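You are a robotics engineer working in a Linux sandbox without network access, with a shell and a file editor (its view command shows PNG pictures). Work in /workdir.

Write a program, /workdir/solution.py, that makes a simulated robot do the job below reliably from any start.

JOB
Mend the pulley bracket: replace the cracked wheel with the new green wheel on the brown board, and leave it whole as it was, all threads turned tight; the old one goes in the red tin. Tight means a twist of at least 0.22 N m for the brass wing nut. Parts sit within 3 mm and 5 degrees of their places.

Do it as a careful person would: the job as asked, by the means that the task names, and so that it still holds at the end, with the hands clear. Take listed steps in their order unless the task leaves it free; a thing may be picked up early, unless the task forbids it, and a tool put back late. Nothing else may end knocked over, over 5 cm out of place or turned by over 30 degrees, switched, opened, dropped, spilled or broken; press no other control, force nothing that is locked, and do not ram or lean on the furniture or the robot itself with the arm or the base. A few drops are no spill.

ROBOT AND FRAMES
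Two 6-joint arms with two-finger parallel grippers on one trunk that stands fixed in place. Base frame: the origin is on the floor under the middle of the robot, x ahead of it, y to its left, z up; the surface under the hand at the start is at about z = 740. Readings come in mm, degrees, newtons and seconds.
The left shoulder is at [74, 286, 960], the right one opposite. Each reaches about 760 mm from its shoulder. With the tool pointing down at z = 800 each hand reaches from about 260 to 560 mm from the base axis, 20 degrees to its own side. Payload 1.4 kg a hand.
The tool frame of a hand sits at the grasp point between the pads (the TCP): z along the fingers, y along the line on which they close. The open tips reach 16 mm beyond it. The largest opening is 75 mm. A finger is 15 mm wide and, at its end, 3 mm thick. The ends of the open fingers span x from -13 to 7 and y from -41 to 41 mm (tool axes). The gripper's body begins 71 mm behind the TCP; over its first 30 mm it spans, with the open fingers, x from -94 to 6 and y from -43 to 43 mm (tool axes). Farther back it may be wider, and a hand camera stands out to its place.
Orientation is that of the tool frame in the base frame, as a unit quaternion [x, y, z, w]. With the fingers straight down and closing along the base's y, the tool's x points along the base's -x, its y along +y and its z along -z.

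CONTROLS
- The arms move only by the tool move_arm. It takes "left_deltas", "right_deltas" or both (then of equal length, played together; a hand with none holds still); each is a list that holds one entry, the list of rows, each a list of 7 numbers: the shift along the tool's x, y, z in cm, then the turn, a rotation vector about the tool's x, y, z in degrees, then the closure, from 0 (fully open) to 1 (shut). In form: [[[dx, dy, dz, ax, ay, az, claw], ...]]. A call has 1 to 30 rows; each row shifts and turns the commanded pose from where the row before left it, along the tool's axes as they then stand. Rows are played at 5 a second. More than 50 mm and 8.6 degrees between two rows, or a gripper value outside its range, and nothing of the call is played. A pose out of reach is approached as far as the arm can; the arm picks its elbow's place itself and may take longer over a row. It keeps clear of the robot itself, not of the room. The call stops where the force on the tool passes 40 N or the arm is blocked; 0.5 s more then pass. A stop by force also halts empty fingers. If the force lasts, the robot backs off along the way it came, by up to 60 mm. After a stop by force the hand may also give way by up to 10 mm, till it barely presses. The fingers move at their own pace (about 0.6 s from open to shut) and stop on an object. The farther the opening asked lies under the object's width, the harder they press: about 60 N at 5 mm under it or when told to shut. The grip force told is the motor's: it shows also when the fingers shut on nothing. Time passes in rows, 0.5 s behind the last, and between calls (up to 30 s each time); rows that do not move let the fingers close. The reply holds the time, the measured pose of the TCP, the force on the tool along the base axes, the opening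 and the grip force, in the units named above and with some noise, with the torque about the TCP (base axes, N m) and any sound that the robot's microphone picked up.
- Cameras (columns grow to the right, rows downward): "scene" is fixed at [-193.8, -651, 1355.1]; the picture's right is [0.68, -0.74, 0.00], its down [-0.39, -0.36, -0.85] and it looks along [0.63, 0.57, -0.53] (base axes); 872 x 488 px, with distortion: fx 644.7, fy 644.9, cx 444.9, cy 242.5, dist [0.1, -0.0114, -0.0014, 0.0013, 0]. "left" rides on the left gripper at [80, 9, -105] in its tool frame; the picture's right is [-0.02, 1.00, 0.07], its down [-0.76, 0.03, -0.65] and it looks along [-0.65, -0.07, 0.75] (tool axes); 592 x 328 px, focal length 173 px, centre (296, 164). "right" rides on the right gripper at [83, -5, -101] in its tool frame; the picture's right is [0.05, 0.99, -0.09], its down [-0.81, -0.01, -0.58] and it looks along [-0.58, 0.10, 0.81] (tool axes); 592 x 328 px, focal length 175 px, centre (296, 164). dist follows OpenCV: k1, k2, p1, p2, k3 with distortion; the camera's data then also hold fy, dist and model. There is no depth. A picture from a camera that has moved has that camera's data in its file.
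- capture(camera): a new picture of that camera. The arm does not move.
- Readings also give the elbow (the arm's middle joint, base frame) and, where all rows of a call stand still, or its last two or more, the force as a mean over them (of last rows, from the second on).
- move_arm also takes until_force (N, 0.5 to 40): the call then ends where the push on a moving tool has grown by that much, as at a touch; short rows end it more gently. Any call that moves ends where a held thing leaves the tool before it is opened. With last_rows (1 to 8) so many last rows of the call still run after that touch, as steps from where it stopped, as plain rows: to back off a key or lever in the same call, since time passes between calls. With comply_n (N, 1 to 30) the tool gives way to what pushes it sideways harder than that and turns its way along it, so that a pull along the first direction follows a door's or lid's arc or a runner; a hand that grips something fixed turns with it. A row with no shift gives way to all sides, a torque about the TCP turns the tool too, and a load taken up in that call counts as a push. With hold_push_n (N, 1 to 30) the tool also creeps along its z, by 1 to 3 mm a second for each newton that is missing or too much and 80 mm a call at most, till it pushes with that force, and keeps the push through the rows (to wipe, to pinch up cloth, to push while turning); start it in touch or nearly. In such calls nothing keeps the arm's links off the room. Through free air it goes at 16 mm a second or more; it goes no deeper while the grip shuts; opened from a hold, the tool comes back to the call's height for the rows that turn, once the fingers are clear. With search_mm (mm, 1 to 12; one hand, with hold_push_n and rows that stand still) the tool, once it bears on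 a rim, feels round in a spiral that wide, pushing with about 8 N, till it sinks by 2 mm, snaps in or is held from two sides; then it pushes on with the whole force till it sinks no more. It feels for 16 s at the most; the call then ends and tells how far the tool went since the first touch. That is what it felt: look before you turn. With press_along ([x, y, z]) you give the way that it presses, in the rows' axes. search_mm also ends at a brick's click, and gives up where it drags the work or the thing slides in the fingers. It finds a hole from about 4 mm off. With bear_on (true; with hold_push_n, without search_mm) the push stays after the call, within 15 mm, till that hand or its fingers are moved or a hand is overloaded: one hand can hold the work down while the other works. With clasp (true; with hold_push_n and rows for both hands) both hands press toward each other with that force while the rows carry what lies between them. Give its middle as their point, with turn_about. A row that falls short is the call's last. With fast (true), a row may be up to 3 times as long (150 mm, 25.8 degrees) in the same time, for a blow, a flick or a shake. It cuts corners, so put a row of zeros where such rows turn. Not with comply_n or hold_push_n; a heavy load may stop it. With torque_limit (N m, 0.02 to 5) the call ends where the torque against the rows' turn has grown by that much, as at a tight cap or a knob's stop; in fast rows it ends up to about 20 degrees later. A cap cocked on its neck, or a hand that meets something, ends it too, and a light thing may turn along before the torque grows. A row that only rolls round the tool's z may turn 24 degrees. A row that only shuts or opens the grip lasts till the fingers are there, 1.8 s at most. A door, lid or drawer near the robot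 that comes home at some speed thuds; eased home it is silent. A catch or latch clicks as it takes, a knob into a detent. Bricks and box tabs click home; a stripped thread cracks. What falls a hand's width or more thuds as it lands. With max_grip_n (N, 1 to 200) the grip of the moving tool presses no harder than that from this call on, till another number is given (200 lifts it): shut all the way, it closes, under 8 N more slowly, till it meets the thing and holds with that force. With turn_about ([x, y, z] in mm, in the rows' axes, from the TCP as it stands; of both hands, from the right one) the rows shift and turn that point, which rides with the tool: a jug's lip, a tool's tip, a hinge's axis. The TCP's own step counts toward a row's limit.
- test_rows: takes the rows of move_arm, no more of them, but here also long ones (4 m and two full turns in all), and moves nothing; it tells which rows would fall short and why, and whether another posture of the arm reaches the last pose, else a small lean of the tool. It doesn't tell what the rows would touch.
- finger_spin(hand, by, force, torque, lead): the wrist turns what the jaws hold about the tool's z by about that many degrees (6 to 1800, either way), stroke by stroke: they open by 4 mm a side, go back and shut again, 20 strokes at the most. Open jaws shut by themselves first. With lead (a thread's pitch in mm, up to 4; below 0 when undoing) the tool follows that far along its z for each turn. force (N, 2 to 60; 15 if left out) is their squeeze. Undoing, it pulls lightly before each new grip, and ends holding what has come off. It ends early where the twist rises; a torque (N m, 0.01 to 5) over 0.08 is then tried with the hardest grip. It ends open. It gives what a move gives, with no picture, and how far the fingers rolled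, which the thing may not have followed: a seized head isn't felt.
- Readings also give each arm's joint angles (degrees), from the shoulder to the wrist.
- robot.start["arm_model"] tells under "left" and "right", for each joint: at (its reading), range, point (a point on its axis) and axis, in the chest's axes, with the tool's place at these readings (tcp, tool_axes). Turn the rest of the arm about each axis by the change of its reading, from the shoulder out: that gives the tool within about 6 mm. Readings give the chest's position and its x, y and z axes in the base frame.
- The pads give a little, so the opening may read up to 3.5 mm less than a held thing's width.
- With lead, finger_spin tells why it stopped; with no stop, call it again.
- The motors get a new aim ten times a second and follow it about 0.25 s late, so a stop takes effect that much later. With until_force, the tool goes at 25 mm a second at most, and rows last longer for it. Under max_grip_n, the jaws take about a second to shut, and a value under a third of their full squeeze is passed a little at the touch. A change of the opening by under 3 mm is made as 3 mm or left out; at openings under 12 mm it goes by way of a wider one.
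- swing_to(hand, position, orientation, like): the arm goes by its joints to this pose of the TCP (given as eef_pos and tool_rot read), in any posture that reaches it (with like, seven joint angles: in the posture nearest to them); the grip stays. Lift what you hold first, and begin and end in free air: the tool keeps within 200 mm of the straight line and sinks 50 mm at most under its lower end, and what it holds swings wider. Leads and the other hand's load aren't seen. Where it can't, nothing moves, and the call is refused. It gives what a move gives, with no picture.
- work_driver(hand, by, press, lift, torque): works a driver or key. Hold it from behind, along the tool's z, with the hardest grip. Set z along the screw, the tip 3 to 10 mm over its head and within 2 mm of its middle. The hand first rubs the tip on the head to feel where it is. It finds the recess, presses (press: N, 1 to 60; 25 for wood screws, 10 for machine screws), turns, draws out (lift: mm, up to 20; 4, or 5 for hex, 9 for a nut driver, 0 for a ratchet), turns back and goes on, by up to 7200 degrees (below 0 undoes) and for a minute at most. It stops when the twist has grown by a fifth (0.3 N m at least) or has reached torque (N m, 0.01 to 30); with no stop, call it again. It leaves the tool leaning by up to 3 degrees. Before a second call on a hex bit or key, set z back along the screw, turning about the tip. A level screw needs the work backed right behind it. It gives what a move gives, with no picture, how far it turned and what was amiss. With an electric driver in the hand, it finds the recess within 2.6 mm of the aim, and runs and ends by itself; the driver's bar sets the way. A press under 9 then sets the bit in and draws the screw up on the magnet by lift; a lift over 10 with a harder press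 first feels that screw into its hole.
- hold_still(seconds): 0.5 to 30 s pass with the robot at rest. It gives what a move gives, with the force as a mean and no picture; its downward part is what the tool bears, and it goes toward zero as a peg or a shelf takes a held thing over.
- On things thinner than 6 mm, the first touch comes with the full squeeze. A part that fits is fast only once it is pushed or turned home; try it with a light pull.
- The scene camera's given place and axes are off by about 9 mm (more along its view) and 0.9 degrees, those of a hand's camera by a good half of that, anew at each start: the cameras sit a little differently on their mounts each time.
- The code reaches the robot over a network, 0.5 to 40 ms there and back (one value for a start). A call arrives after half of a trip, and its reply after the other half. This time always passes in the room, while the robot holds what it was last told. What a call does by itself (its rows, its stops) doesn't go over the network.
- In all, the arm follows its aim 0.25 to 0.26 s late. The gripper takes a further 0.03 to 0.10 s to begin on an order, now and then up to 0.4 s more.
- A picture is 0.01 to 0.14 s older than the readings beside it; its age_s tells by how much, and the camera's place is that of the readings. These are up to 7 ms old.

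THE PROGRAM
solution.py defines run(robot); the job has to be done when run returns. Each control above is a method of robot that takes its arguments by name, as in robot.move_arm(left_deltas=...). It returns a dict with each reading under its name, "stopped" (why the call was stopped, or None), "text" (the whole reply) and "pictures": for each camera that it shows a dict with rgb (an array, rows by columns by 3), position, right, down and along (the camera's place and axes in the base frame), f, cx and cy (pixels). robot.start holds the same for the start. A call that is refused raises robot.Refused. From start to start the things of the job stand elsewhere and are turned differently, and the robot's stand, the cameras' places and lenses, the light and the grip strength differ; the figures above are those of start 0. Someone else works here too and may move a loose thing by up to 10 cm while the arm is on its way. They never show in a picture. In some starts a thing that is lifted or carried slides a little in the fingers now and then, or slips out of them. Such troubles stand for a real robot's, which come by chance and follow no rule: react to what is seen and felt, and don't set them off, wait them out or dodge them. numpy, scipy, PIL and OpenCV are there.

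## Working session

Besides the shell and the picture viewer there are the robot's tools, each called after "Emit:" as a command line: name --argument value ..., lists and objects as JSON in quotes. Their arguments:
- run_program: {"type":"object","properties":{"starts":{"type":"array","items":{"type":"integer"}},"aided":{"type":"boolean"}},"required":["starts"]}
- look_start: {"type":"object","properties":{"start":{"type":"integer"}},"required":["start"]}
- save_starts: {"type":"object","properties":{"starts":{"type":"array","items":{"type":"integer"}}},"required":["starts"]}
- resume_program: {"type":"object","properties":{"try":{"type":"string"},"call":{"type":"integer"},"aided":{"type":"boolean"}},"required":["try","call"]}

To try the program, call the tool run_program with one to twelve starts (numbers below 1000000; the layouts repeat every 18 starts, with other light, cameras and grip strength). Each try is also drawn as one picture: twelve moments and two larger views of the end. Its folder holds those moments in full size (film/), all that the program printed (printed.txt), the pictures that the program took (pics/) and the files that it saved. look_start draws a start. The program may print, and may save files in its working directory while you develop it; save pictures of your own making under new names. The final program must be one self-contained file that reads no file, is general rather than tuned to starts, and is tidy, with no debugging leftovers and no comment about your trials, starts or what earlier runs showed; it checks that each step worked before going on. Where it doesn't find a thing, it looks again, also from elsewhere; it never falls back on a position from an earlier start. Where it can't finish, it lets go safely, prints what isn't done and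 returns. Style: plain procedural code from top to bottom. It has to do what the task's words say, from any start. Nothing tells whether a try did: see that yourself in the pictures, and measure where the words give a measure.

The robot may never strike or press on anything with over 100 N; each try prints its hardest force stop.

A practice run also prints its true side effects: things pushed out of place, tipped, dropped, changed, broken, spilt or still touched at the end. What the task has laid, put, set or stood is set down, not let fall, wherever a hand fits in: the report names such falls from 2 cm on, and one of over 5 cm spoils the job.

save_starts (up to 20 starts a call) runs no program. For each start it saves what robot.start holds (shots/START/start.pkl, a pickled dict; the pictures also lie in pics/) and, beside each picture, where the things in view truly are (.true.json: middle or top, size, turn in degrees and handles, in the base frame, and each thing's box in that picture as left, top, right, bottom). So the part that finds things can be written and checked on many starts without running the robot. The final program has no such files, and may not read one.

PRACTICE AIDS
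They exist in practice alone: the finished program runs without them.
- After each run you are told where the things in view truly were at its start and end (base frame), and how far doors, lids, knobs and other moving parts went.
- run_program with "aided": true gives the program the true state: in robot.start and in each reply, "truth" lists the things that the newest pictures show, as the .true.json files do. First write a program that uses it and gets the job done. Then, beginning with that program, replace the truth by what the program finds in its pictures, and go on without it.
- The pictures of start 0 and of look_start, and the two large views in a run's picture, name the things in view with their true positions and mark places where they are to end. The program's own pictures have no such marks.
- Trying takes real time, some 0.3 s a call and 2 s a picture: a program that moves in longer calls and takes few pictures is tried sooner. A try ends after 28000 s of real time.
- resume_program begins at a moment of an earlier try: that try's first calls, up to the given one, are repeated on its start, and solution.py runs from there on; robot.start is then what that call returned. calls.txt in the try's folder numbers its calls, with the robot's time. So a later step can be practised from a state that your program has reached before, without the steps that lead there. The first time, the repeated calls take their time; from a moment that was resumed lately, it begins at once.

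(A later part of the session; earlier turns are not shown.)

View /workdir/tmp/m_scene0.png

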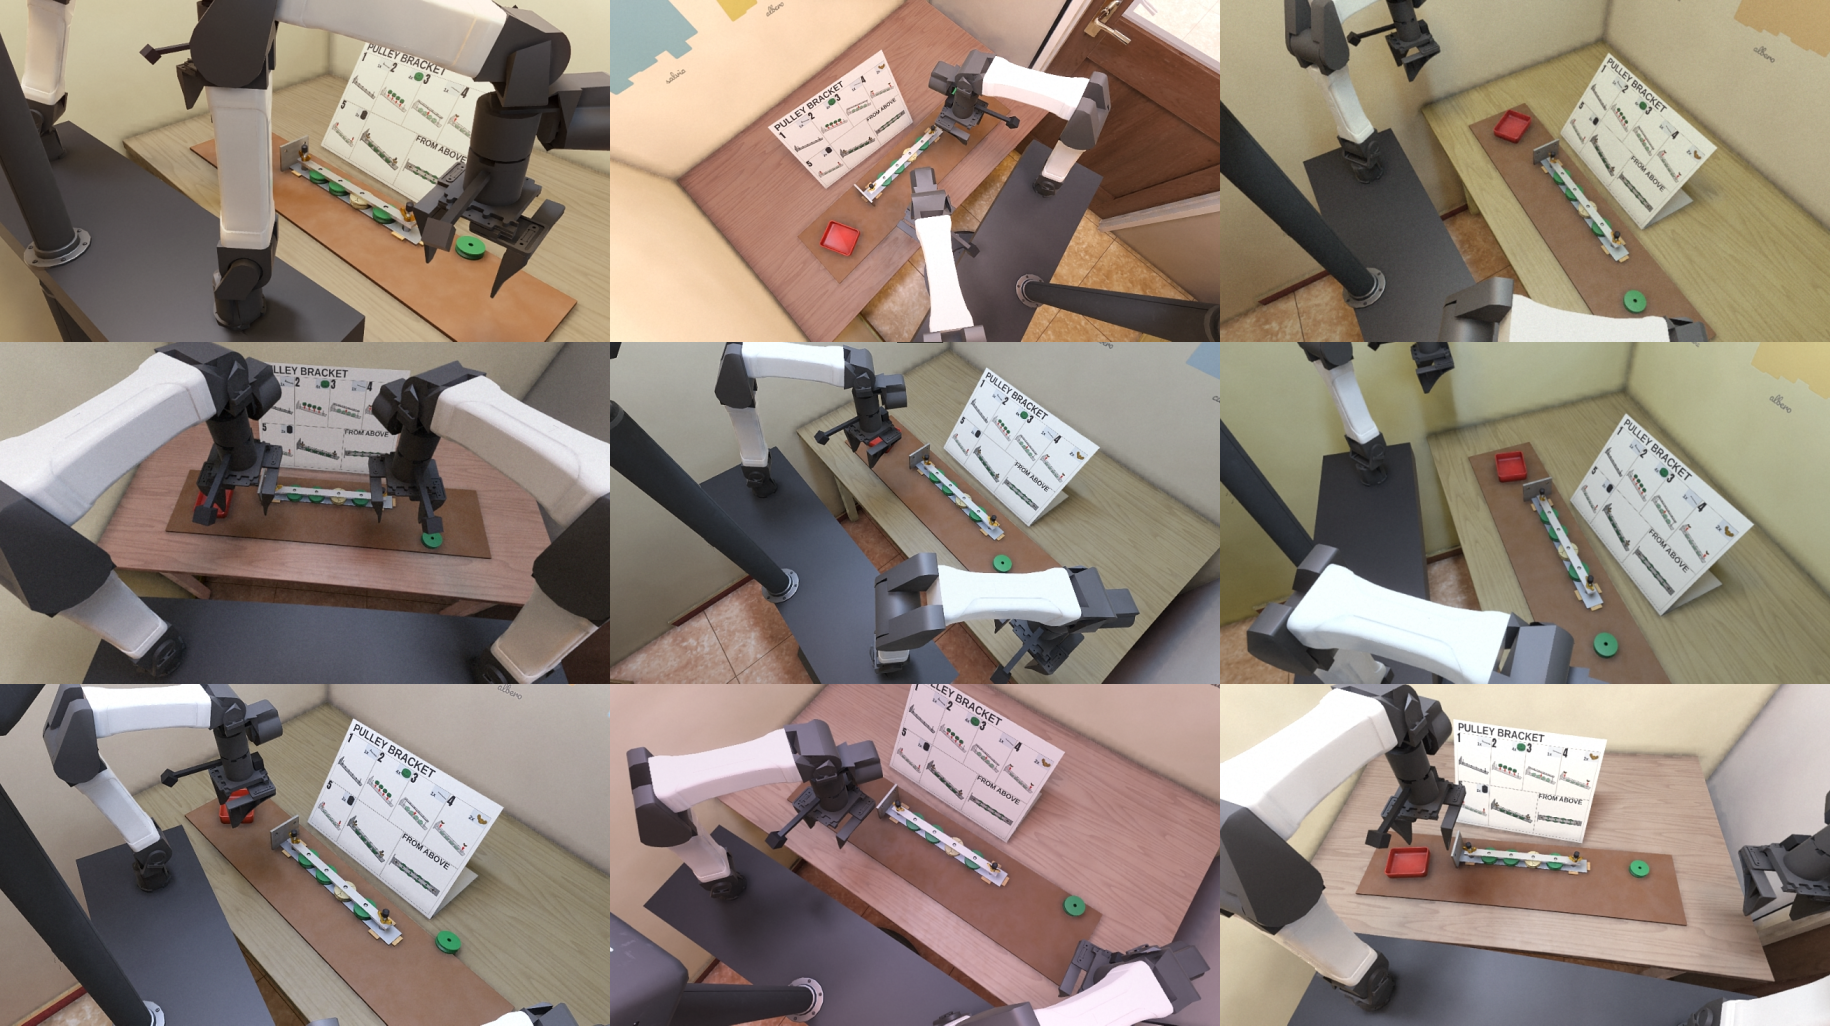

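View /workdir/tmp/m_left0.png

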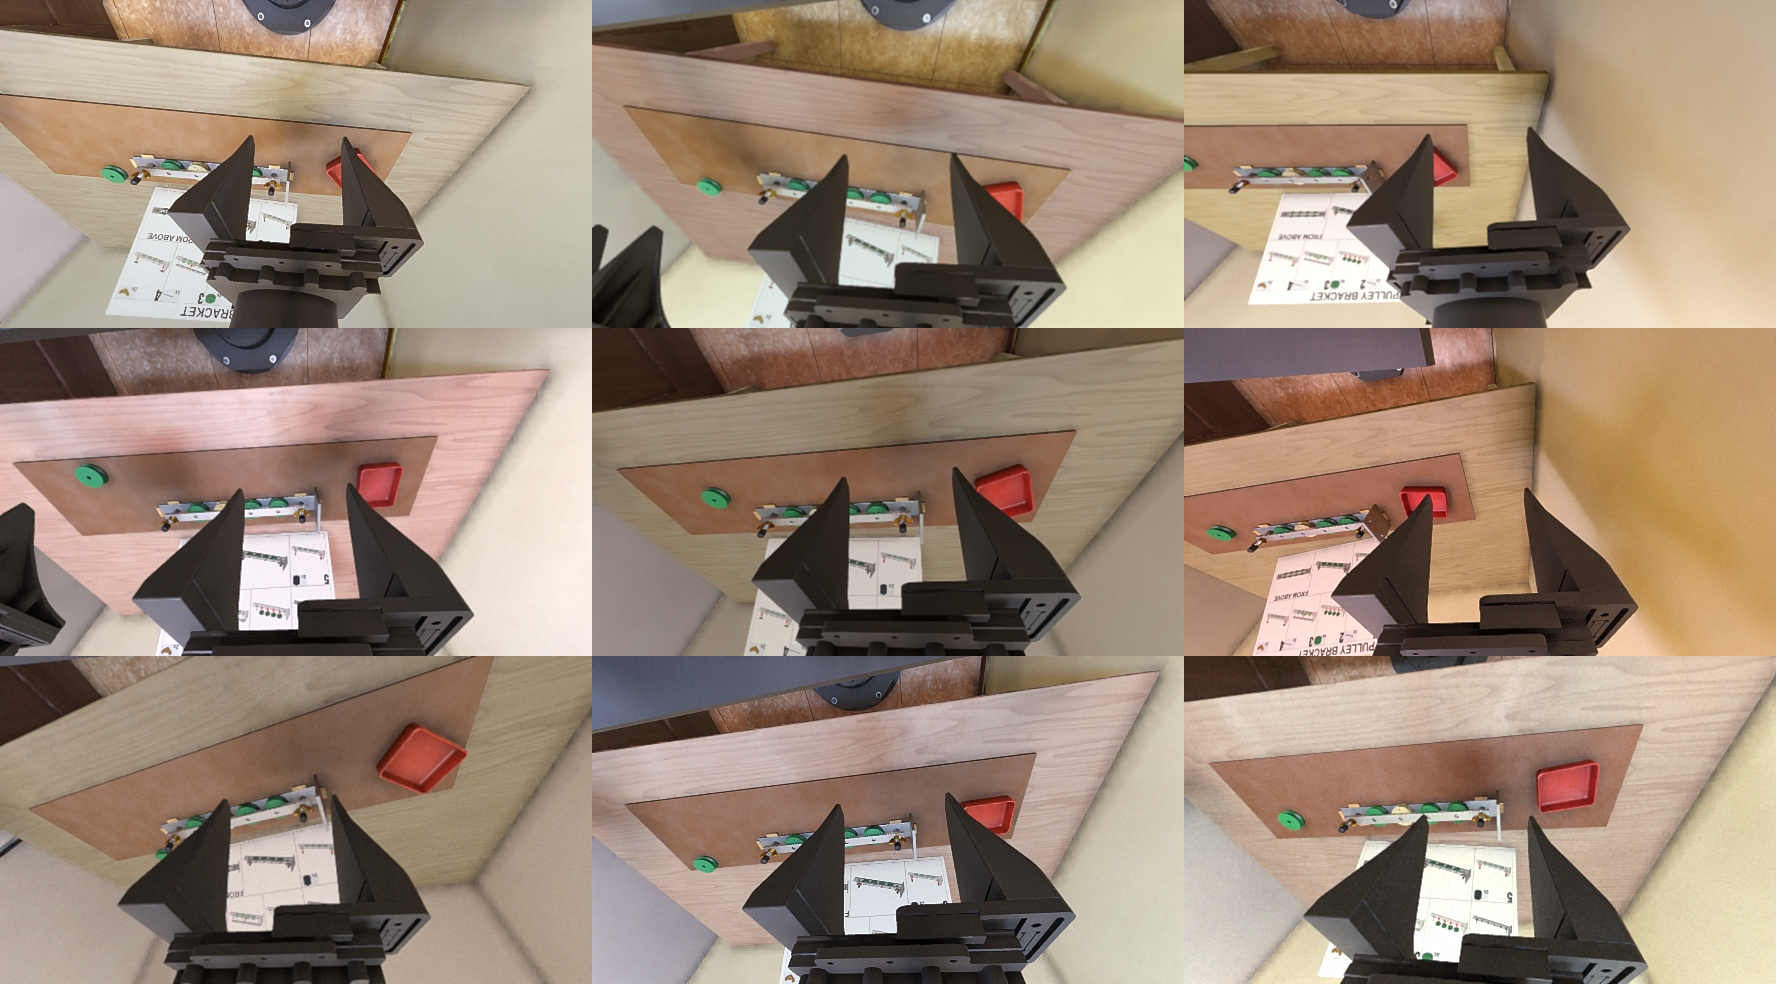

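```bash
cd /workdir; cat > tmp/b.py <<'E'
import json,pickle,cv2,numpy as np
from scipy.spatial.transform import Rotation as Ro
np.set_printoptions(precision=2,suppress=True,linewidth=200)
for s in range(18):
    d=pickle.load(open(f'shots/{s}/start.pkl','rb'))
    for h in ['left','right']:
        p=d['pictures'][h]; R=Ro.from_quat(d[h+'_tool_rot']).as_matrix(); t=np.array(d[h+'_eef_pos'])
        print(s,h,t,R.T@(np.array(p['position'])-t),R.T@np.array(p['along']),p['f'],p['cx'],p['cy'],p['rgb'].shape,p.get('dist'))
    p=d['pictures']['scene']; print('    ',p['position'],p['f'],p['rgb'].shape,p.get('dist'),p.get('model'), d['chest position'])
print(p.keys())
import scipy;print(cv2.__version__,np.__version__,scipy.__version__)
E
python3 tmp/b.py; pip list 2>/dev/null | head -50; which gcc g++
```

```text
0 left [270.4  41.4 974.1] [  78.7     7.26 -106.  ] [-0.65 -0.07  0.75] 173.0 296.0 164.0 (328, 592, 3) None
0 right [ 209.4 -511.3  975.5] [  82.48   -5.44 -100.91] [-0.58  0.1   0.81] 174.6 296.0 164.0 (328, 592, 3) None
     [-193.8 -651.  1355.1] 644.7 (488, 872, 3) [ 0.1  -0.01 -0.    0.    0.  ] radial [-0.1, 0.3, 960.1]
1 left [272.2  28.3 968.8] [  80.21    8.94 -102.1 ] [-0.58 -0.11  0.81] 197.9 296.0 164.0 (328, 592, 3) None
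1 right [ 338.2 -270.6  990.2] [  81.72  -10.93 -101.81] [-0.57  0.07  0.82] 204.4 296.0 164.0 (328, 592, 3) None
     [ 266.9  136.9 1754.7] 411.0 (488, 872, 3) [ 0.08 -0.02 -0.   -0.    0.  ] radial [-0.1, -0.0, 960.0]
2 left [ 258.3  460.9 1012.5] [  76.4     2.12 -101.53] [-0.66 -0.03  0.75] 182.5 296.0 164.0 (328, 592, 3) None
2 right [ 262.2 -462.1  968.2] [  86.64  -12.69 -105.78] [-0.59  0.05  0.81] 199.1 296.0 164.0 (328, 592, 3) None
     [ 103.4 -460.8 1683.9] 554.0 (488, 872, 3) [ 0.07 -0.01  0.    0.    0.  ] radial [0.0, 0.1, 959.9]
3 left [ 293.   158.6 1025.8] [  81.42    9.33 -102.08] [-0.57 -0.04  0.82] 190.2 296.0 164.0 (328, 592, 3) None
3 right [ 310.4 -124.9  990.4] [  77.41  -10.42 -104.08] [-0.54  0.12  0.83] 184.9 296.0 164.0 (328, 592, 3) None
     [  26.6    4.7 1478.2] 407.1 (488, 872, 3) [ 0.06 -0.01  0.   -0.    0.  ] radial [0.1, 0.1, 960.0]
4 left [307.9 127.2 982.4] [  83.23    3.84 -106.25] [-0.61 -0.12  0.78] 198.0 296.0 164.0 (328, 592, 3) None
4 right [ 257.6 -467.6  981.7] [  78.18   -5.72 -100.96] [-0.58  0.11  0.81] 187.7 296.0 164.0 (328, 592, 3) None
     [  44.2 -435.9 1665.8] 465.8 (488, 872, 3) [ 0.1  -0.02  0.   -0.    0.  ] radial [-0.1, -0.0, 959.9]
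5 left [ 247.3  471.4 1021.1] [  79.78    3.82 -104.97] [-0.55 -0.04  0.83] 172.6 296.0 164.0 (328, 592, 3) None
5 right [ 272.3 -450.6 1016.6] [  87.17  -14.53 -106.69] [-0.63  0.01  0.78] 175.6 296.0 164.0 (328, 592, 3) None
     [ 284.8 -596.4 1633.5] 553.8 (488, 872, 3) [ 0.1  -0.04  0.    0.    0.  ] radial [0.2, -0.1, 960.1]
6 left [246.6 308.2 981.2] [  84.86   10.75 -105.35] [-0.64 -0.02  0.77] 190.4 296.0 164.0 (328, 592, 3) None
6 right [ 311.  -367.8  980.3] [  87.86  -10.22 -106.9 ] [-0.65  0.03  0.76] 175.7 296.0 164.0 (328, 592, 3) None
     [  64.  -397.1 1671.7] 664.2 (488, 872, 3) [ 0.06 -0.04 -0.   -0.    0.  ] radial [0.0, -0.1, 960.0]
7 left [ 250.2  109.3 1024.6] [  80.      7.39 -106.42] [-0.61 -0.11  0.79] 191.7 296.0 164.0 (328, 592, 3) None
7 right [ 248.9 -474.6  970.7] [ 74.69  -5.14 -98.66] [-0.63  0.1   0.77] 186.0 296.0 164.0 (328, 592, 3) None
     [ 106.  -223.2 1780.9] 559.9 (488, 872, 3) [ 0.1  -0.03  0.    0.    0.  ] radial [-0.1, -0.1, 960.0]
8 left [ 317.1  236.5 1025.5] [  81.52   12.64 -103.24] [-0.56 -0.08  0.82] 179.0 296.0 164.0 (328, 592, 3) None
8 right [ 285.6 -422.9  978.7] [  77.4    -5.87 -102.35] [-0.65  0.03  0.76] 187.5 296.0 164.0 (328, 592, 3) None
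     [  28.5   10.9 1480.7] 396.8 (488, 872, 3) [ 0.1  -0.02 -0.   -0.    0.  ] radial [0.1, 0.1, 960.1]
9 left [324.  224.3 974.5] [  80.42    2.54 -103.28] [-0.64 -0.05  0.76] 184.5 296.0 164.0 (328, 592, 3) None
9 right [ 284.9 -425.   972.3] [  83.35  -10.08 -106.39] [-0.61  0.    0.79] 184.3 296.0 164.0 (328, 592, 3) None
     [   3.9 -431.  1656.8] 518.5 (488, 872, 3) [ 0.06 -0.01  0.   -0.    0.  ] radial [0.1, 0.1, 960.2]
10 left [333.  212.6 990.5] [  83.82    6.17 -103.86] [-0.61 -0.05  0.79] 183.1 296.0 164.0 (328, 592, 3) None
10 right [ 288.1 -420.   966.8] [  75.29   -4.56 -101.77] [-0.61  0.08  0.79] 202.4 296.0 164.0 (328, 592, 3) None
     [ 150.9  -50.5 1809.4] 651.1 (488, 872, 3) [ 0.1  -0.01  0.   -0.    0.  ] radial [0.0, 0.1, 960.1]
11 left [283.1 427.8 980. ] [  80.8     0.44 -102.6 ] [-0.6  -0.06  0.8 ] 184.7 296.0 164.0 (328, 592, 3) None
11 right [ 332.7 -211.6  982. ] [  76.31   -5.13 -103.42] [-0.66  0.13  0.74] 192.3 296.0 164.0 (328, 592, 3) None
     [  22.   461.5 1614.3] 521.8 (488, 872, 3) [ 0.1  -0.01  0.    0.    0.  ] radial [0.1, -0.1, 960.0]
12 left [301.5 143.1 972.3] [  80.24    3.2  -103.7 ] [-0.62 -0.08  0.78] 195.8 296.0 164.0 (328, 592, 3) None
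12 right [ 310.7 -121.5  972.5] [  75.05  -11.29 -100.69] [-0.67  0.    0.74] 208.1 296.0 164.0 (328, 592, 3) None
     [  42.1    3.4 1496.6] 315.4 (488, 872, 3) [ 0.07 -0.03 -0.    0.    0.  ] radial [-0.0, 0.0, 960.1]
13 left [ 255.6   98.6 1023.6] [  81.1     3.25 -102.64] [-0.65 -0.12  0.75] 216.5 296.0 164.0 (328, 592, 3) None
13 right [ 241.1 -483.7  983.2] [  81.48   -4.43 -100.98] [-0.55  0.13  0.83] 218.4 296.0 164.0 (328, 592, 3) None
     [  31.1   -5.4 1482.9] 389.5 (488, 872, 3) [ 0.1  -0.02 -0.    0.    0.  ] radial [0.1, -0.2, 960.0]
14 left [313.  115.9 983.6] [  84.02    4.35 -103.03] [-0.55  0.01  0.84] 196.0 296.0 164.0 (328, 592, 3) None
14 right [ 305.5 -134.2 1006.4] [  81.93  -13.83 -102.76] [-0.63  0.03  0.78] 211.0 296.0 164.0 (328, 592, 3) None
     [  29.8    4.7 1481.3] 394.7 (488, 872, 3) [ 0.05 -0.01  0.   -0.    0.  ] radial [-0.1, 0.0, 960.2]
15 left [254.2 468.9 979.1] [  80.41    7.71 -106.02] [-0.66 -0.09  0.74] 196.4 296.0 164.0 (328, 592, 3) None
15 right [ 266.8 -455.1  978.1] [  84.39   -4.96 -104.  ] [-0.55  0.02  0.83] 211.8 296.0 164.0 (328, 592, 3) None
     [  34.1   -0.5 1485.8] 373.1 (488, 872, 3) [ 0.1  -0.02  0.   -0.    0.  ] radial [-0.1, -0.0, 960.0]
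16 left [266.   65.7 965.8] [  82.1     5.44 -104.13] [-0.64 -0.03  0.77] 217.4 296.0 164.0 (328, 592, 3) None
16 right [ 232.6 -495.2  965.8] [  83.08   -6.86 -102.12] [-0.57  0.04  0.82] 193.7 296.0 164.0 (328, 592, 3) None
     [ 207.2 -614.2 1613.9] 586.4 (488, 872, 3) [ 0.08 -0.03  0.    0.    0.  ] radial [-0.0, -0.1, 960.2]
17 left [ 244.9  479.7 1001.1] [  78.97    7.92 -105.58] [-0.59 -0.1   0.8 ] 197.8 296.0 164.0 (328, 592, 3) None
17 right [323.2 -86.3 964.6] [  86.48   -3.85 -105.92] [-0.61  0.06  0.79] 177.4 296.0 164.0 (328, 592, 3) None
     [ 122.4  237.3 1762.7] 670.8 (488, 872, 3) [ 0.07 -0.02  0.   -0.    0.  ] radial [-0.0, 0.1, 959.8]
dict_keys(['position', 'right', 'down', 'along', 'f', 'cx', 'cy', 'fy', 'dist', 'model', 'age_s', 'rgb'])
4.12.0 2.3.5 1.16.1which: no gcc in (/usr/local/sbin:/usr/local/bin:/usr/sbin:/usr/bin:/sbin:/bin)
which: no g++ in (/usr/local/sbin:/usr/local/bin:/usr/sbin:/usr/bin:/sbin:/bin)
```

```bash
cd /workdir; mkdir -p dev; cat > dev/base0.py <<'E'
import numpy as np, cv2, pickle, time
from scipy.spatial.transform import Rotation as Rot
np.set_printoptions(precision=2,suppress=True,linewidth=200)
DOWN=np.diag([-1.,1,-1])
S={}
LOG=[]
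def rz(d): return Rot.from_euler('z',d,degrees=True).as_matrix()
def pose(r,h): return np.array(r[h+'_eef_pos'],float),Rot.from_quat(r[h+'_tool_rot']).as_matrix()
def init(robot):
    S['r']=robot; S['last']=robot.start
    for h in ('left','right'):
        S[h]=list(pose(robot.start,h))+[1-robot.start[h+'_opening']/75 if robot.start[h+'_opening']<74 else 0.]
def rows_to(h,p,R,claw,step=30,n=None):
    p0,R0,_=S[h]
    rv=Rot.from_matrix(R0.T@R).as_rotvec()
    if n is None: n=int(max(1,np.ceil(np.linalg.norm(p-p0)/step),np.ceil(np.degrees(np.linalg.norm(rv))/8)))
    rows=[]
    for i in range(n):
        Ri=R0@Rot.from_rotvec(rv*i/n).as_matrix()
        rows.append([*(Ri.T@(p-p0)/n/10),*np.degrees(rv/n),claw])
    return [[float(x) for x in r] for r in rows]
def go(h,p=None,R=None,claw=None,step=30,still=0,show=True,**kw):
    p=S[h][0] if p is None else np.array(p,float); R=S[h][1] if R is None else R; claw=S[h][2] if claw is None else claw
    rows=rows_to(h,p,R,claw,step)+[[0,0,0,0,0,0,float(claw)]]*still
    for i in range(0,len(rows),30):
        r=S['r'].move_arm(**{h+'_deltas':[rows[i:i+30]]},**kw)
    S[h]=[p,R,claw]; S['last']=r
    if show: rep(r,h)
    return r
def rep(r,h):
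    q,Q=pose(r,h); p,R,_=S[h]
    print(h,'t',r['time_s'],'cmd',p,'err',q-p,'rot',Rot.from_matrix(Q@R.T).as_rotvec(degrees=True),'F',r[h+'_wrist_force'],r[h+'_ft_torque'],'op',r[h+'_opening'],r[h+'_grip_force'],r['stopped'],list(r.get('pictures',{})))
def snap(c,tag=''):
    r=S['r'].capture(camera=c); LOG.append((tag,c,r)); return r
def save():
    pickle.dump(LOG,open('log.pkl','wb'))
def things(r,name): return [t for t in r['truth'] if t['name']==name and 'centre' in t]
E
cat > dev/e1.py <<'E'
def run(robot):
    init(robot)
    print([m for m in dir(robot) if not m.startswith('_')])
    print(str(robot.start['truth'])[:600])
    caps=sorted([np.array(t['centre']) for t in things(robot.start,'thread cap')],key=lambda c:c[1])
    print(caps)
    t0=time.time()
    for h,c in (('right',caps[0]),('left',caps[-1])):
        r=go(h,c+[-30,0,100],DOWN); print(r['text']); print(time.time()-t0)
        go(h);go(h,still=3)
        r=snap(h); print(r['text']); print(time.time()-t0)
        go(h,c+[0,0,45]); snap(h)
        for d in ([1,0,0],)*4+([-1,0,0],)*6+([0,1,0],)*4+([0,-1,0],)*6+([0,0,1],)*4+([0,0,-1],)*6:
            go(h,S[h][0]+d)
        snap(h)
        sg=1 if h=='right' else -1
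        go(h,c+[0,0,45],rz(sg*45)@DOWN); snap(h)
        go(h,c+[0,0,45],rz(sg*90)@DOWN); snap(h)
        go(h,c+[0,0,20],rz(sg*90)@DOWN); snap(h); snap('scene')
        go(h,c+[0,0,100]); 
        go(h,[300,-sg*350,950],DOWN)
    print(time.time()-t0)
    save()
E
cat dev/base0.py dev/e1.py > solution.py
```

```text
(no output)
```

Emit:
run_program --starts '[8]' --aided true

```text
start 8: the program ran to its end; ended at 71 s after 92 calls; force stops 0; side effects: none; picture: runs/002_start8/film.png
truly, at the start (base frame, mm): green wheel middle [455.0, 168.0, 768.0], turned -87.0 degrees; green wheel middle [458.0, 102.0, 768.0], turned -87.0 degrees; green wheel middle [479.0, -275.0, 762.0], turned 173.0 degrees; green wheel middle [464.0, -30.0, 768.0], turned -87.0 degrees; keeper bar middle [460.0, 69.0, 781.0], turned -87.0 degrees; brass wing nut middle [453.0, 224.0, 795.0], turned -87.0 degrees; thread cap middle [453.0, 224.0, 818.0], turned -87.0 degrees; brass wing nut middle [467.0, -86.0, 795.0], turned -87.0 degrees; thread cap middle [467.0, -86.0, 818.0], turned -87.0 degrees; cracked wheel middle [461.0, 36.0, 768.0], turned -87.0 degrees; red tin top [398.0, 396.0, 758.0], turned 101.0 degrees; washing line bracket middle [460.0, 69.0, 789.0], turned -87.0 degrees; red tin middle [398.0, 396.0, 769.0], turned 101.0 degrees; brown board middle [420.0, 67.0, 753.0], turned -87.0 degrees; pulley bracket leaflet middle [665.0, 93.0, 878.0], turned -93.0 degrees; hall door middle [-14.0, -712.0, 1005.0], turned to 0.0 degrees (shut 0.0, open 100.0)
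truly, at the end (base frame, mm): green wheel middle [455.0, 168.0, 768.0], turned -87.0 degrees; green wheel middle [458.0, 102.0, 768.0], turned -87.0 degrees; green wheel middle [479.0, -275.0, 762.0], turned 173.0 degrees; green wheel middle [464.0, -30.0, 768.0], turned -87.0 degrees; keeper bar middle [460.0, 69.0, 781.0], turned -87.0 degrees; brass wing nut middle [453.0, 224.0, 795.0], turned -87.0 degrees; thread cap middle [453.0, 224.0, 818.0], turned -87.0 degrees; brass wing nut middle [467.0, -86.0, 795.0], turned -87.0 degrees; thread cap middle [467.0, -86.0, 818.0], turned -87.0 degrees; cracked wheel middle [461.0, 36.0, 768.0], turned -87.0 degrees; red tin top [398.0, 396.0, 758.0], turned 101.0 degrees; red tin middle [398.0, 396.0, 769.0], turned 101.0 degrees; washing line bracket middle [460.0, 69.0, 789.0], turned -87.0 degrees; brown board middle [420.0, 67.0, 753.0], turned -87.0 degrees
truly, parts that move: hall door turns from 0 (shut) to 100 (open) degrees: 0 at the start, 0 to 0 on the way, 0 at the end
7] [0.04, -0.02, 0.03] op 74.9 0.3 None []
left t 54.3 cmd [451. 224. 863.] err [-1.8  1.2 -0.2] rot [ 0.23  0.   -0.23] F [2.2, -0.2, 0.2] [0.01, 0.02, -0.05] op 74.9 0.1 None []
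left t 55.0 cmd [451. 223. 863.] err [-0.3  0.9  1.2] rot [ 0.23 -0.34 -0.23] F [-1.9, 0.9, -0.4] [0.01, -0.01, -0.02] op 74.9 0.0 None []
left t 55.7 cmd [451. 222. 863.] err [0.5 0.3 1.3] rot [ 0.11 -0.34 -0.23] F [-2.2, 1.4, 0.4] [0.02, 0.0, 0.02] op 74.9 0.0 None []
left t 56.4 cmd [451. 222. 864.] err [0.6 0.3 0.3] rot [ 0.11 -0.34 -0.23] F [-2.4, 0.5, -0.9] [-0.02, -0.03, -0.01] op 74.9 0.0 None []
left t 57.1 cmd [451. 222. 865.] err [ 0.3 -0.1  0.2] rot [ 0.23 -0.34 -0.23] F [-3.0, 0.6, -0.5] [0.0, -0.04, -0.02] op 74.9 0.1 None []
left t 57.9 cmd [451. 222. 866.] err [0.3 0.4 0.1] rot [ 0.23 -0.23 -0.23] F [-0.8, 0.8, -0.4] [-0.02, -0.01, -0.02] op 74.9 0.1 None []
left t 58.6 cmd [451. 222. 867.] err [ 0.3  0.4 -0.9] rot [ 0.23 -0.23 -0.23] F [-1.0, 0.6, -1.2] [0.0, -0.03, -0.03] op 74.9 0.1 None []
left t 59.3 cmd [451. 222. 866.] err [0.3 0.4 0.1] rot [ 0.23 -0.23 -0.23] F [-0.6, 1.1, -1.6] [-0.01, -0.03, -0.01] op 74.9 0.0 None []
left t 60.0 cmd [451. 222. 865.] err [-0.8  0.7 -0.2] rot [ 0.23  0.   -0.11] F [1.0, -0.2, 0.1] [0.0, 0.02, -0.01] op 74.9 0.0 None []
left t 60.7 cmd [451. 222. 864.] err [-0.4  0.4  0.4] rot [ 0.23 -0.11 -0.23] F [-2.3, 0.1, 0.1] [-0.01, -0.06, 0.01] op 74.9 0.1 None []
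left t 61.5 cmd [451. 222. 863.] err [-0.2  0.7  0.2] rot [ 0.23 -0.23 -0.23] F [1.0, 0.0, 0.6] [-0.01, 0.03, 0.02] op 74.9 0.1 None []
left t 62.2 cmd [451. 222. 862.] err [-0.4  0.5  0.1] rot [ 0.23 -0.11 -0.23] F [3.1, -0.5, 0.7] [0.02, 0.01, 0.03] op 74.9 0.1 None []
left t 62.9 cmd [451. 222. 861.] err [-0.5  0.3  0.1] rot [ 0.23 -0.11 -0.23] F [2.1, -0.4, 1.2] [0.01, 0.01, 0.03] op 74.9 0.1 None []
left t 64.6 cmd [453. 224. 863.] err [-0.5 -0.1 -0.7] rot [0.19 0.17 0.23] F [3.3, -0.4, 0.1] [0.0, 0.02, 0.06] op 74.9 0.0 None []
left t 66.4 cmd [453. 224. 863.] err [ 0.   0.7 -1.1] rot [0.16 0.32 0.16] F [2.8, -1.1, 0.5] [0.0, 0.02, 0.05] op 74.9 0.0 None []
left t 67.1 cmd [453. 224. 838.] err [ 1.1 -0.8  2. ] rot [0.16 0.   0.16] F [0.2, 0.2, 1.0] [0.0, 0.03, 0.01] op 74.9 0.0 None []
left t 68.2 cmd [453. 224. 918.] err [0.4 0.6 0.1] rot [0.08 0.08 0.16] F [2.7, -1.3, -0.3] [-0.05, 0.01, 0.0] op 74.9 0.1 None []
left t 71.2 cmd [300. 350. 950.] err [ 0.7 -0.1 -0.5] rot [ 0.23  0.   -0.34] F [1.7, 0.6, 0.5] [-0.01, 0.03, -0.04] op 74.9 0.1 None []
65.0482382774353
```

```bash
cd /workdir; ls runs/002_start8 runs/002_start8/pics; head -c 9000 runs/002_start8/printed.txt | cut -c1-400
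```

```text
runs/002_start8:
calls.txt
film
film.png
log.pkl
pics
printed.txt
solution.py

runs/002_start8/pics:
000_left.json
000_left.png
000_right.json
000_right.png
000_scene.json
000_scene.png
005_right.json
005_right.png
007_right.json
007_right.png
042_right.json
042_right.png
044_right.json
044_right.png
047_right.json
047_right.png
049_right.json
049_right.png
050_scene.json
050_scene.png
057_left.json
057_left.png
059_left.json
059_left.png
094_left.json
094_left.png
097_left.json
097_left.png
099_left.json
099_left.png
101_left.json
101_left.png
102_scene.json
102_scene.png
['Refused', 'start']
[{'name': 'green wheel', 'centre': [455.0, 168.0, 768.0], 'size': [52.0, 52.0, 16.0], 'yaw': -87.0, 'tilt': 0, 'foot_top_z': [760.0, 776.0]}, {'name': 'green wheel', 'centre': [458.0, 102.0, 768.0], 'size': [52.0, 52.0, 16.0], 'yaw': -87.0, 'tilt': 0, 'foot_top_z': [760.0, 776.0]}, {'name': 'green wheel', 'centre': [479.0, -275.0, 762.0], 'size': [52.0, 52.0, 16.0], 'yaw': 173.0, 'tilt': 0, 'foot_
[array([467., -86., 818.]), array([453., 224., 818.])]
right t 3.1 cmd [437. -86. 918.] err [-0.1  2.7  0.4] rot [ 0.23 -0.23  0.23] F [-4.3, -2.7, -1.3] [0.05, -0.02, 0.03] op 74.9 0.1 None []
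time_s: 3.1
left_eef_pos: [317.1, 236.5, 1025.5]
left_tool_rot: [0.001, 1.0, 0.001, 0.001]
left_wrist_force: [0.4, -0.7, -0.3]
left_ft_torque: [-0.01, -0.05, -0.02]
left_opening: 74.9
left_grip_force: 0.0
left_joint angles: [12.0, 8.5, 0.0, 85.1, 86.3, 90.2, 11.9]
left_elbow: [117.9, 288.1, 1220.9]
right_eef_pos: [436.9, -83.3, 918.4]
right_tool_rot: [-0.002, 1.0, 0.002, 0.002]
right_wrist_force: [-4.3, -2.7, -1.3]
right_ft_torque: [0.05, -0.02, 0.03]
right_opening: 74.9
right_grip_force: 0.1
right_joint angles: [27.2, 49.7, 0.0, 47.6, 82.4, 89.9, 27.0]
right_elbow: [257.1, -199.0, 1130.9]
right joints allow a turn about the tool's z of: [90.0, -150.0]
chest position: [0.1, 0.1, 960.1]
chest axes: [[1.0, 0.0, 0.0], [0.0, 1.0, 0.0], [0.0, 0.0, 1.0]]
head pan, tilt: [8.3, 58.3]
2.5663034915924072
right t 3.9 cmd [437. -86. 918.] err [0.  2.8 0.6] rot [ 0.34 -0.34  0.23] F [-3.3, -1.7, 0.2] [0.03, -0.03, -0.03] op 74.9 0.0 None []
right t 5.2 cmd [437. -86. 918.] err [0.  2.8 0.6] rot [ 0.34 -0.34  0.23] F [-2.8, -1.4, -0.1] [0.07, 0.0, 0.02] op 74.9 0.0 None []
taken
4.950708866119385
right t 6.3 cmd [467. -86. 863.] err [-0.6  2.8 -0.2] rot [ 0.    0.11 -0.11] F [-1.8, -1.3, 2.0] [0.02, 0.01, 0.01] op 74.9 0.1 None []
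right t 7.0 cmd [468. -86. 863.] err [ 0.7  2.8 -0.4] rot [ 0.11 -0.11 -0.11] F [-7.5, -1.4, -0.9] [0.01, -0.02, -0.04] op 74.9 0.1 None []
right t 7.8 cmd [469. -86. 863.] err [ 0.3  1.9 -0.2] rot [ 0.11 -0.11 -0.11] F [-5.0, -2.0, -1.0] [0.02, -0.02, -0.03] op 74.9 0.0 None []
right t 8.5 cmd [470. -86. 863.] err [0.4 1.7 0.7] rot [ 0.11 -0.23 -0.11] F [-4.3, -1.1, -1.1] [0.06, 0.01, 0.0] op 74.9 0.0 None []
right t 9.2 cmd [471. -86. 863.] err [0.8 2.3 0.1] rot [ 0.23 -0.23 -0.11] F [-3.9, -2.4, 0.0] [0.03, -0.01, 0.01] op 74.9 0.1 None []
right t 9.9 cmd [470. -86. 863.] err [0.7 2.4 0.8] rot [ 0.11 -0.11 -0.11] F [-1.7, -1.7, -0.3] [0.01, -0.01, -0.01] op 74.9 0.0 None []
right t 10.6 cmd [469. -86. 863.] err [-0.6  0.9 -0.1] rot [ 0.    0.23 -0.11] F [3.9, 2.2, 0.0] [0.03, 0.02, -0.01] op 74.9 0.0 None []
right t 11.3 cmd [468. -86. 863.] err [-0.6  0.6 -1. ] rot [ 0.    0.23 -0.11] F [3.6, 2.3, 0.8] [0.0, -0.01, 0.02] op 74.9 0.0 None []
right t 12.1 cmd [467. -86. 863.] err [-0.7  0.3 -0.5] rot [ 0.    0.23 -0.11] F [3.8, 2.0, 0.1] [0.02, 0.03, -0.01] op 74.9 0.2 None []
right t 12.8 cmd [466. -86. 863.] err [-1.   0.5 -0.1] rot [0.   0.11 0.  ] F [7.1, 3.1, 0.6] [-0.01, 0.0, 0.01] op 74.9 0.2 None []
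right t 13.5 cmd [465. -86. 863.] err [-1.2  0.7 -0.6] rot [0.   0.23 0.  ] F [2.5, 0.8, 0.6] [0.04, 0.01, -0.03] op 74.9 0.0 None []
right t 14.2 cmd [465. -85. 863.] err [-0.4  0.5  0.6] rot [0.11 0.   0.11] F [-7.7, -2.8, -0.8] [0.02, -0.02, 0.02] op 74.9 0.1 None []
right t 14.9 cmd [465. -84. 863.] err [0.  1.3 1.5] rot [ 0.23 -0.23  0.11] F [-3.2, -1.5, 0.1] [0.03, -0.01, 0.02] op 74.9 0.0 None []
right t 15.7 cmd [465. -83. 863.] err [0.3 1.8 2.3] rot [ 0.23 -0.23  0.23] F [-4.7, -1.8, -1.0] [0.01, -0.01, -0.01] op 74.9 0.1 None []
right t 16.4 cmd [465. -82. 863.] err [0.4 0.8 2.3] rot [ 0.23 -0.34  0.23] F [-2.8, -1.1, -0.1] [0.03, -0.06, -0.01] op 74.9 0.0 None []
right t 17.1 cmd [465. -83. 863.] err [-0.6  1.1  0.5] rot [0.11 0.   0.23] F [1.2, 0.4, -0.1] [0.0, 0.05, 0.02] op 74.9 0.1 None []
right t 17.8 cmd [465. -84. 863.] err [-0.9  0.6 -0.5] rot [0.   0.23 0.11] F [3.2, 1.9, 0.3] [-0.01, 0.02, 0.0] op 74.9 0.1 None []
right t 18.5 cmd [465. -85. 863.] err [-0.8  1.2 -0.3] rot [0.   0.11 0.  ] F [3.3, 2.0, -0.2] [0.03, 0.02, 0.0] op 74.9 0.0 None []
right t 19.2 cmd [465. -86. 863.] err [-0.4  1.5  0. ] rot [ 0.    0.11 -0.11] F [4.7, 1.9, 0.6] [0.02, -0.01, -0.03] op 74.9 0.0 None []
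right t 20.0 cmd [465. -87. 863.] err [-0.4  1.4 -0.9] rot [ 0.    0.23 -0.11] F [3.8, 3.1, 0.7] [0.04, 0.0, 0.02] op 74.9 0.0 None []
right t 20.7 cmd [465. -88. 863.] err [-0.8  1.3 -1.2] rot [ 0.    0.23 -0.11] F [4.6, 2.3, 0.7] [0.01, 0.06, 0.01] op 74.9 0.0 None []
right t 21.4 cmd [465. -88. 864.] err [-0.4  1.   0. ] rot [ 0.    0.11 -0.11] F [-0.8, -0.9, -0.4] [0.02, 0.0, 0.01] op 74.9 0.1 None []
right t 22.1 cmd [465. -88. 865.] err [-0.5  1.5  0. ] rot [ 0.11  0.   -0.11] F [1.5, 0.7, -1.4] [0.02, -0.05, -0.01] op 74.9 0.0 None []
right t 22.8 cmd [465. -88. 866.] err [-0.2  0.8  0. ] rot [ 0.11 -0.11 -0.11] F [3.2, 1.6, 0.1] [0.05, -0.01, 0.01] op 74.9 0.0 None []
right t 23.6 cmd [465. -88. 867.] err [-0.1  0.8  0.5] rot [ 0.11 -0.11 -0.11] F [2.8, 1.7, -0.2] [0.03, 0.03, -0.02] op 74.9 0.0 None []
right t 24.3 cmd [465. -88. 866.] err [-0.7  0.6  0.3] rot [0.   0.11 0.  ] F [2.1, 1.6, 1.1] [-0.02, 0.02, 0.02] op 74.9 0.0 None []
right t 25.0 cmd [465. -88. 865.] err [-1.   0.3  0.6] rot [0.   0.11 0.  ] F [6.9, 3.1, 1.0] [-0.01, 0.03, 0.01] op 74.9 0.0 None []
right t 25.7 cmd [465. -88. 864.] err [-1.   0.2 -0.1] rot [ 0.    0.23 -0.11] F [2.3, 1.9, -0.2] [0.0, 0.02, -0.04] op 74.9 0.1 None []
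right t 26.4 cmd [465. -88. 863.] err [-1.4  0.9 -0.8] rot [0.   0.23 0.  ] F [3.3, 0.7, 0.6] [0.02, 0.03, 0.0] op 74.9 0.0 None []
right t 27.1 cmd [465. -88. 862.] err [-1.7  1.4 -0.1] rot [0.   0.23 0.11] F [-0.1, -0.3, 0.7] [0.0, 0.0, -0.01] op 74.9 0.0 None []
right t 27.9 cmd [465. -88. 861.] err [-1.1  1.7  0. ] rot [0.   0.23 0.11] F [-5.6, -3.4, -0.4] [0.04, -0.04, 0.01] op 74.9 0.0 None []
right t 29.6 cmd [467. -86. 863.] err [-1.1  0.7 -0.9] rot [-0.04  0.11 -0.08] F [-1.1, 0.0, -0.3] [0.03, -0.01, -0.01] op 74.9 0.0 None []
right t 31.5 cmd [467. -86. 863.] err [-0.8 -0.1  0. ] rot [ 0.    0.16 -0.16] F [6.3, 3.6, 0.5] [-0.02, 0.01, -0.02] op 74.9 0.1 None []
right t 32.3 cmd [467. -86. 838.] err [-3.3 -1.2  0.1] rot [-0.16  0.32 -0.32] F [5.3, 1.8, 0.0] [-0.01, 0.05, 0.02] op 74.9 0.1 None []
right t 33.4 cmd [467. -86. 918.] err [ 6.8  4.7 -0.3] rot [ 1.13 -1.78 -0.16] F [-4.9, -3.4, -2.4] [0.12, -0.21, -0.01] op 74.9 0.0 None []
right t 36.3 cmd [ 300. -350.  950.] err [-0.8 -0.4  0.3] rot [-0.11 -0.11  0.34] F [1.6, -0.3, -0.5] [-0.01, -0.05, 0.04] op 74.9 0.1 None []
left t 38.1 cmd [423. 224. 918.] err [ 0.3 -1.1  0.3] rot [ 0.23 -0.11  0.  ] F [-6.0, -0.1, -1.2] [-0.03, 0.02, 0.01] op 74.9 0.0 None []
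time_s: 38.1
left_eef_pos: [423.3, 222.9, 918.3]
left_tool_rot: [0.0, 1.0, 0.002, 0.001]
left_wrist_force: [-6.0, -0.1, -1.2]
left_ft_torque: [-0.03, 0.02, 0.01]
left_opening: 74.9
left_grip_force: 0.0
left_joint angles: [10.8, 32.8, 0.0, 76.3, 70.8, 90.2, 10.8]
left_elbow: [220.1, 269.9, 1182.0]
right_eef_pos: [299.4, -350.3, 950.1]
right_tool_rot: [-0.003, 1.0, -0.001, 0.001]
right_wrist_force: [1.3, 1.1, 0.1]
right_ft_torque: [-0.01, 0.01, 0.03]
right_opening: 74.9
right_grip_force: 0.0
right_joint angles: [-10.0, 3.7, 0.0, 107.5, 68.6, 90.1, -10.3]
right_elbow: [96.0, -306.0, 1223.1]
left joints allow a turn about the tool's z of: [130.0, -110.0]
chest position: [0.1, 0.1, 960.1]
chest axes: [[1.0, 0.0, 0.0], [0.0, 1.0, 0.0], [0.0, 0.0, 1.0]]
head pan, tilt: [8.3, 58.3]
35.4484806060791
left t 38.8 cmd [423. 224. 918.] err [ 0.8 -1.2  0.2] rot [ 0.23 -0.23  0.  ] F [-3.1, -0.2, -0.9] [-0.01, 0.02, 0.01] op 74.9 0.0 None []
left t 40.1 cmd [423. 224. 918.] err [ 0.8 -1.2  0.2] rot [ 0.23 -0.23  0.  ] F [-3.0, -0.4, -0.5] [0.01, -0.01, -0.01] op 74.9 0.0 None []
taken
37.58174276351929
left t 41.2 cmd [453. 224. 863.] err [-2.1 -0.5  1.5] rot [ 0.23 -0.11  0.  ] F [-4.9, 0.2, 0.1] [0.0, -0.01, 0.01] op 74.9 0.1 None []
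left t 42.0 cmd [454. 224. 863.] err [-1.1 -0.9  1.7] rot [ 0.23 -0.23  0.  ] F [-2.8, 1.2, -0.9] [0.0, -0.04, -0.04] op 74.9 0.1 None []
left t 42.7 cmd [455. 224. 863.] err [-0.7 -0.8  0.5] rot [ 0.23 -0.34  0.  ] F [-3.0, -0.7, -0.6] [0.02, 0.02, -0.01] op 74.9 0.2 None []
left t 43.4 cmd [456. 224. 863.] err [-0.5 -0.8 -0.4] rot [ 0.23 -0.23  0.  ] F [-2.9, 0.0, -0.9] [0.02, -0.06, 0.05] op 74.9 0.1 None []
left t 44.1 cmd [457. 224. 863.] err [-0.2 -1.   0. ] rot [ 0.23 -0.34  0.11] F [-3.6, 0.3, -0.2] [0.0, 0.02, -0.01] op 74.9 0.1 None []
left t 44.9 cmd [456. 224. 863.] err [ 0.3 -0.3 -0.2] rot [ 0.23 -0.23  0.11] F [1.9, 0.5, -0.3] [0.02, -0.02, 0.04] op 74.9 0.1 None []
left t 45.6 cmd [455. 224. 863.] err [-0.3 -0.1 -0.5] rot [0.23 0.   0.  ] F [3.1, -0.3, -1.2] [0.0
```

```bash
cd /workdir; cat > dev/mont.py <<'E'
import sys,cv2,numpy as np
# usage: mont.py out cols scale x0,y0,x1,y1|- files...
out,cols,sc,box=sys.argv[1],int(sys.argv[2]),float(sys.argv[3]),sys.argv[4]
ims=[]
for f in sys.argv[5:]:
    im=cv2.imread(f)
    if box!='-':
        x0,y0,x1,y1=map(int,box.split(',')); im=im[y0:y1,x0:x1]
    im=cv2.resize(im,None,fx=sc,fy=sc,interpolation=cv2.INTER_CUBIC if sc>1 else cv2.INTER_AREA)
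    if ims: im=cv2.resize(im,ims[0].shape[1::-1])
    cv2.putText(im,f.split('/')[-1][:-4],(3,14),0,0.5,(0,255,255),1)
    ims.append(im)
while len(ims)%cols: ims.append(ims[0]*0)
cv2.imwrite(out,np.vstack([np.hstack(ims[i:i+cols]) for i in range(0,len(ims),cols)]))
E
python3 dev/mont.py tmp/v.png 2 1.5 - $(ls runs/002_start8/pics/*_right.png | tail -n +2) 
```

```text
(no output)
```

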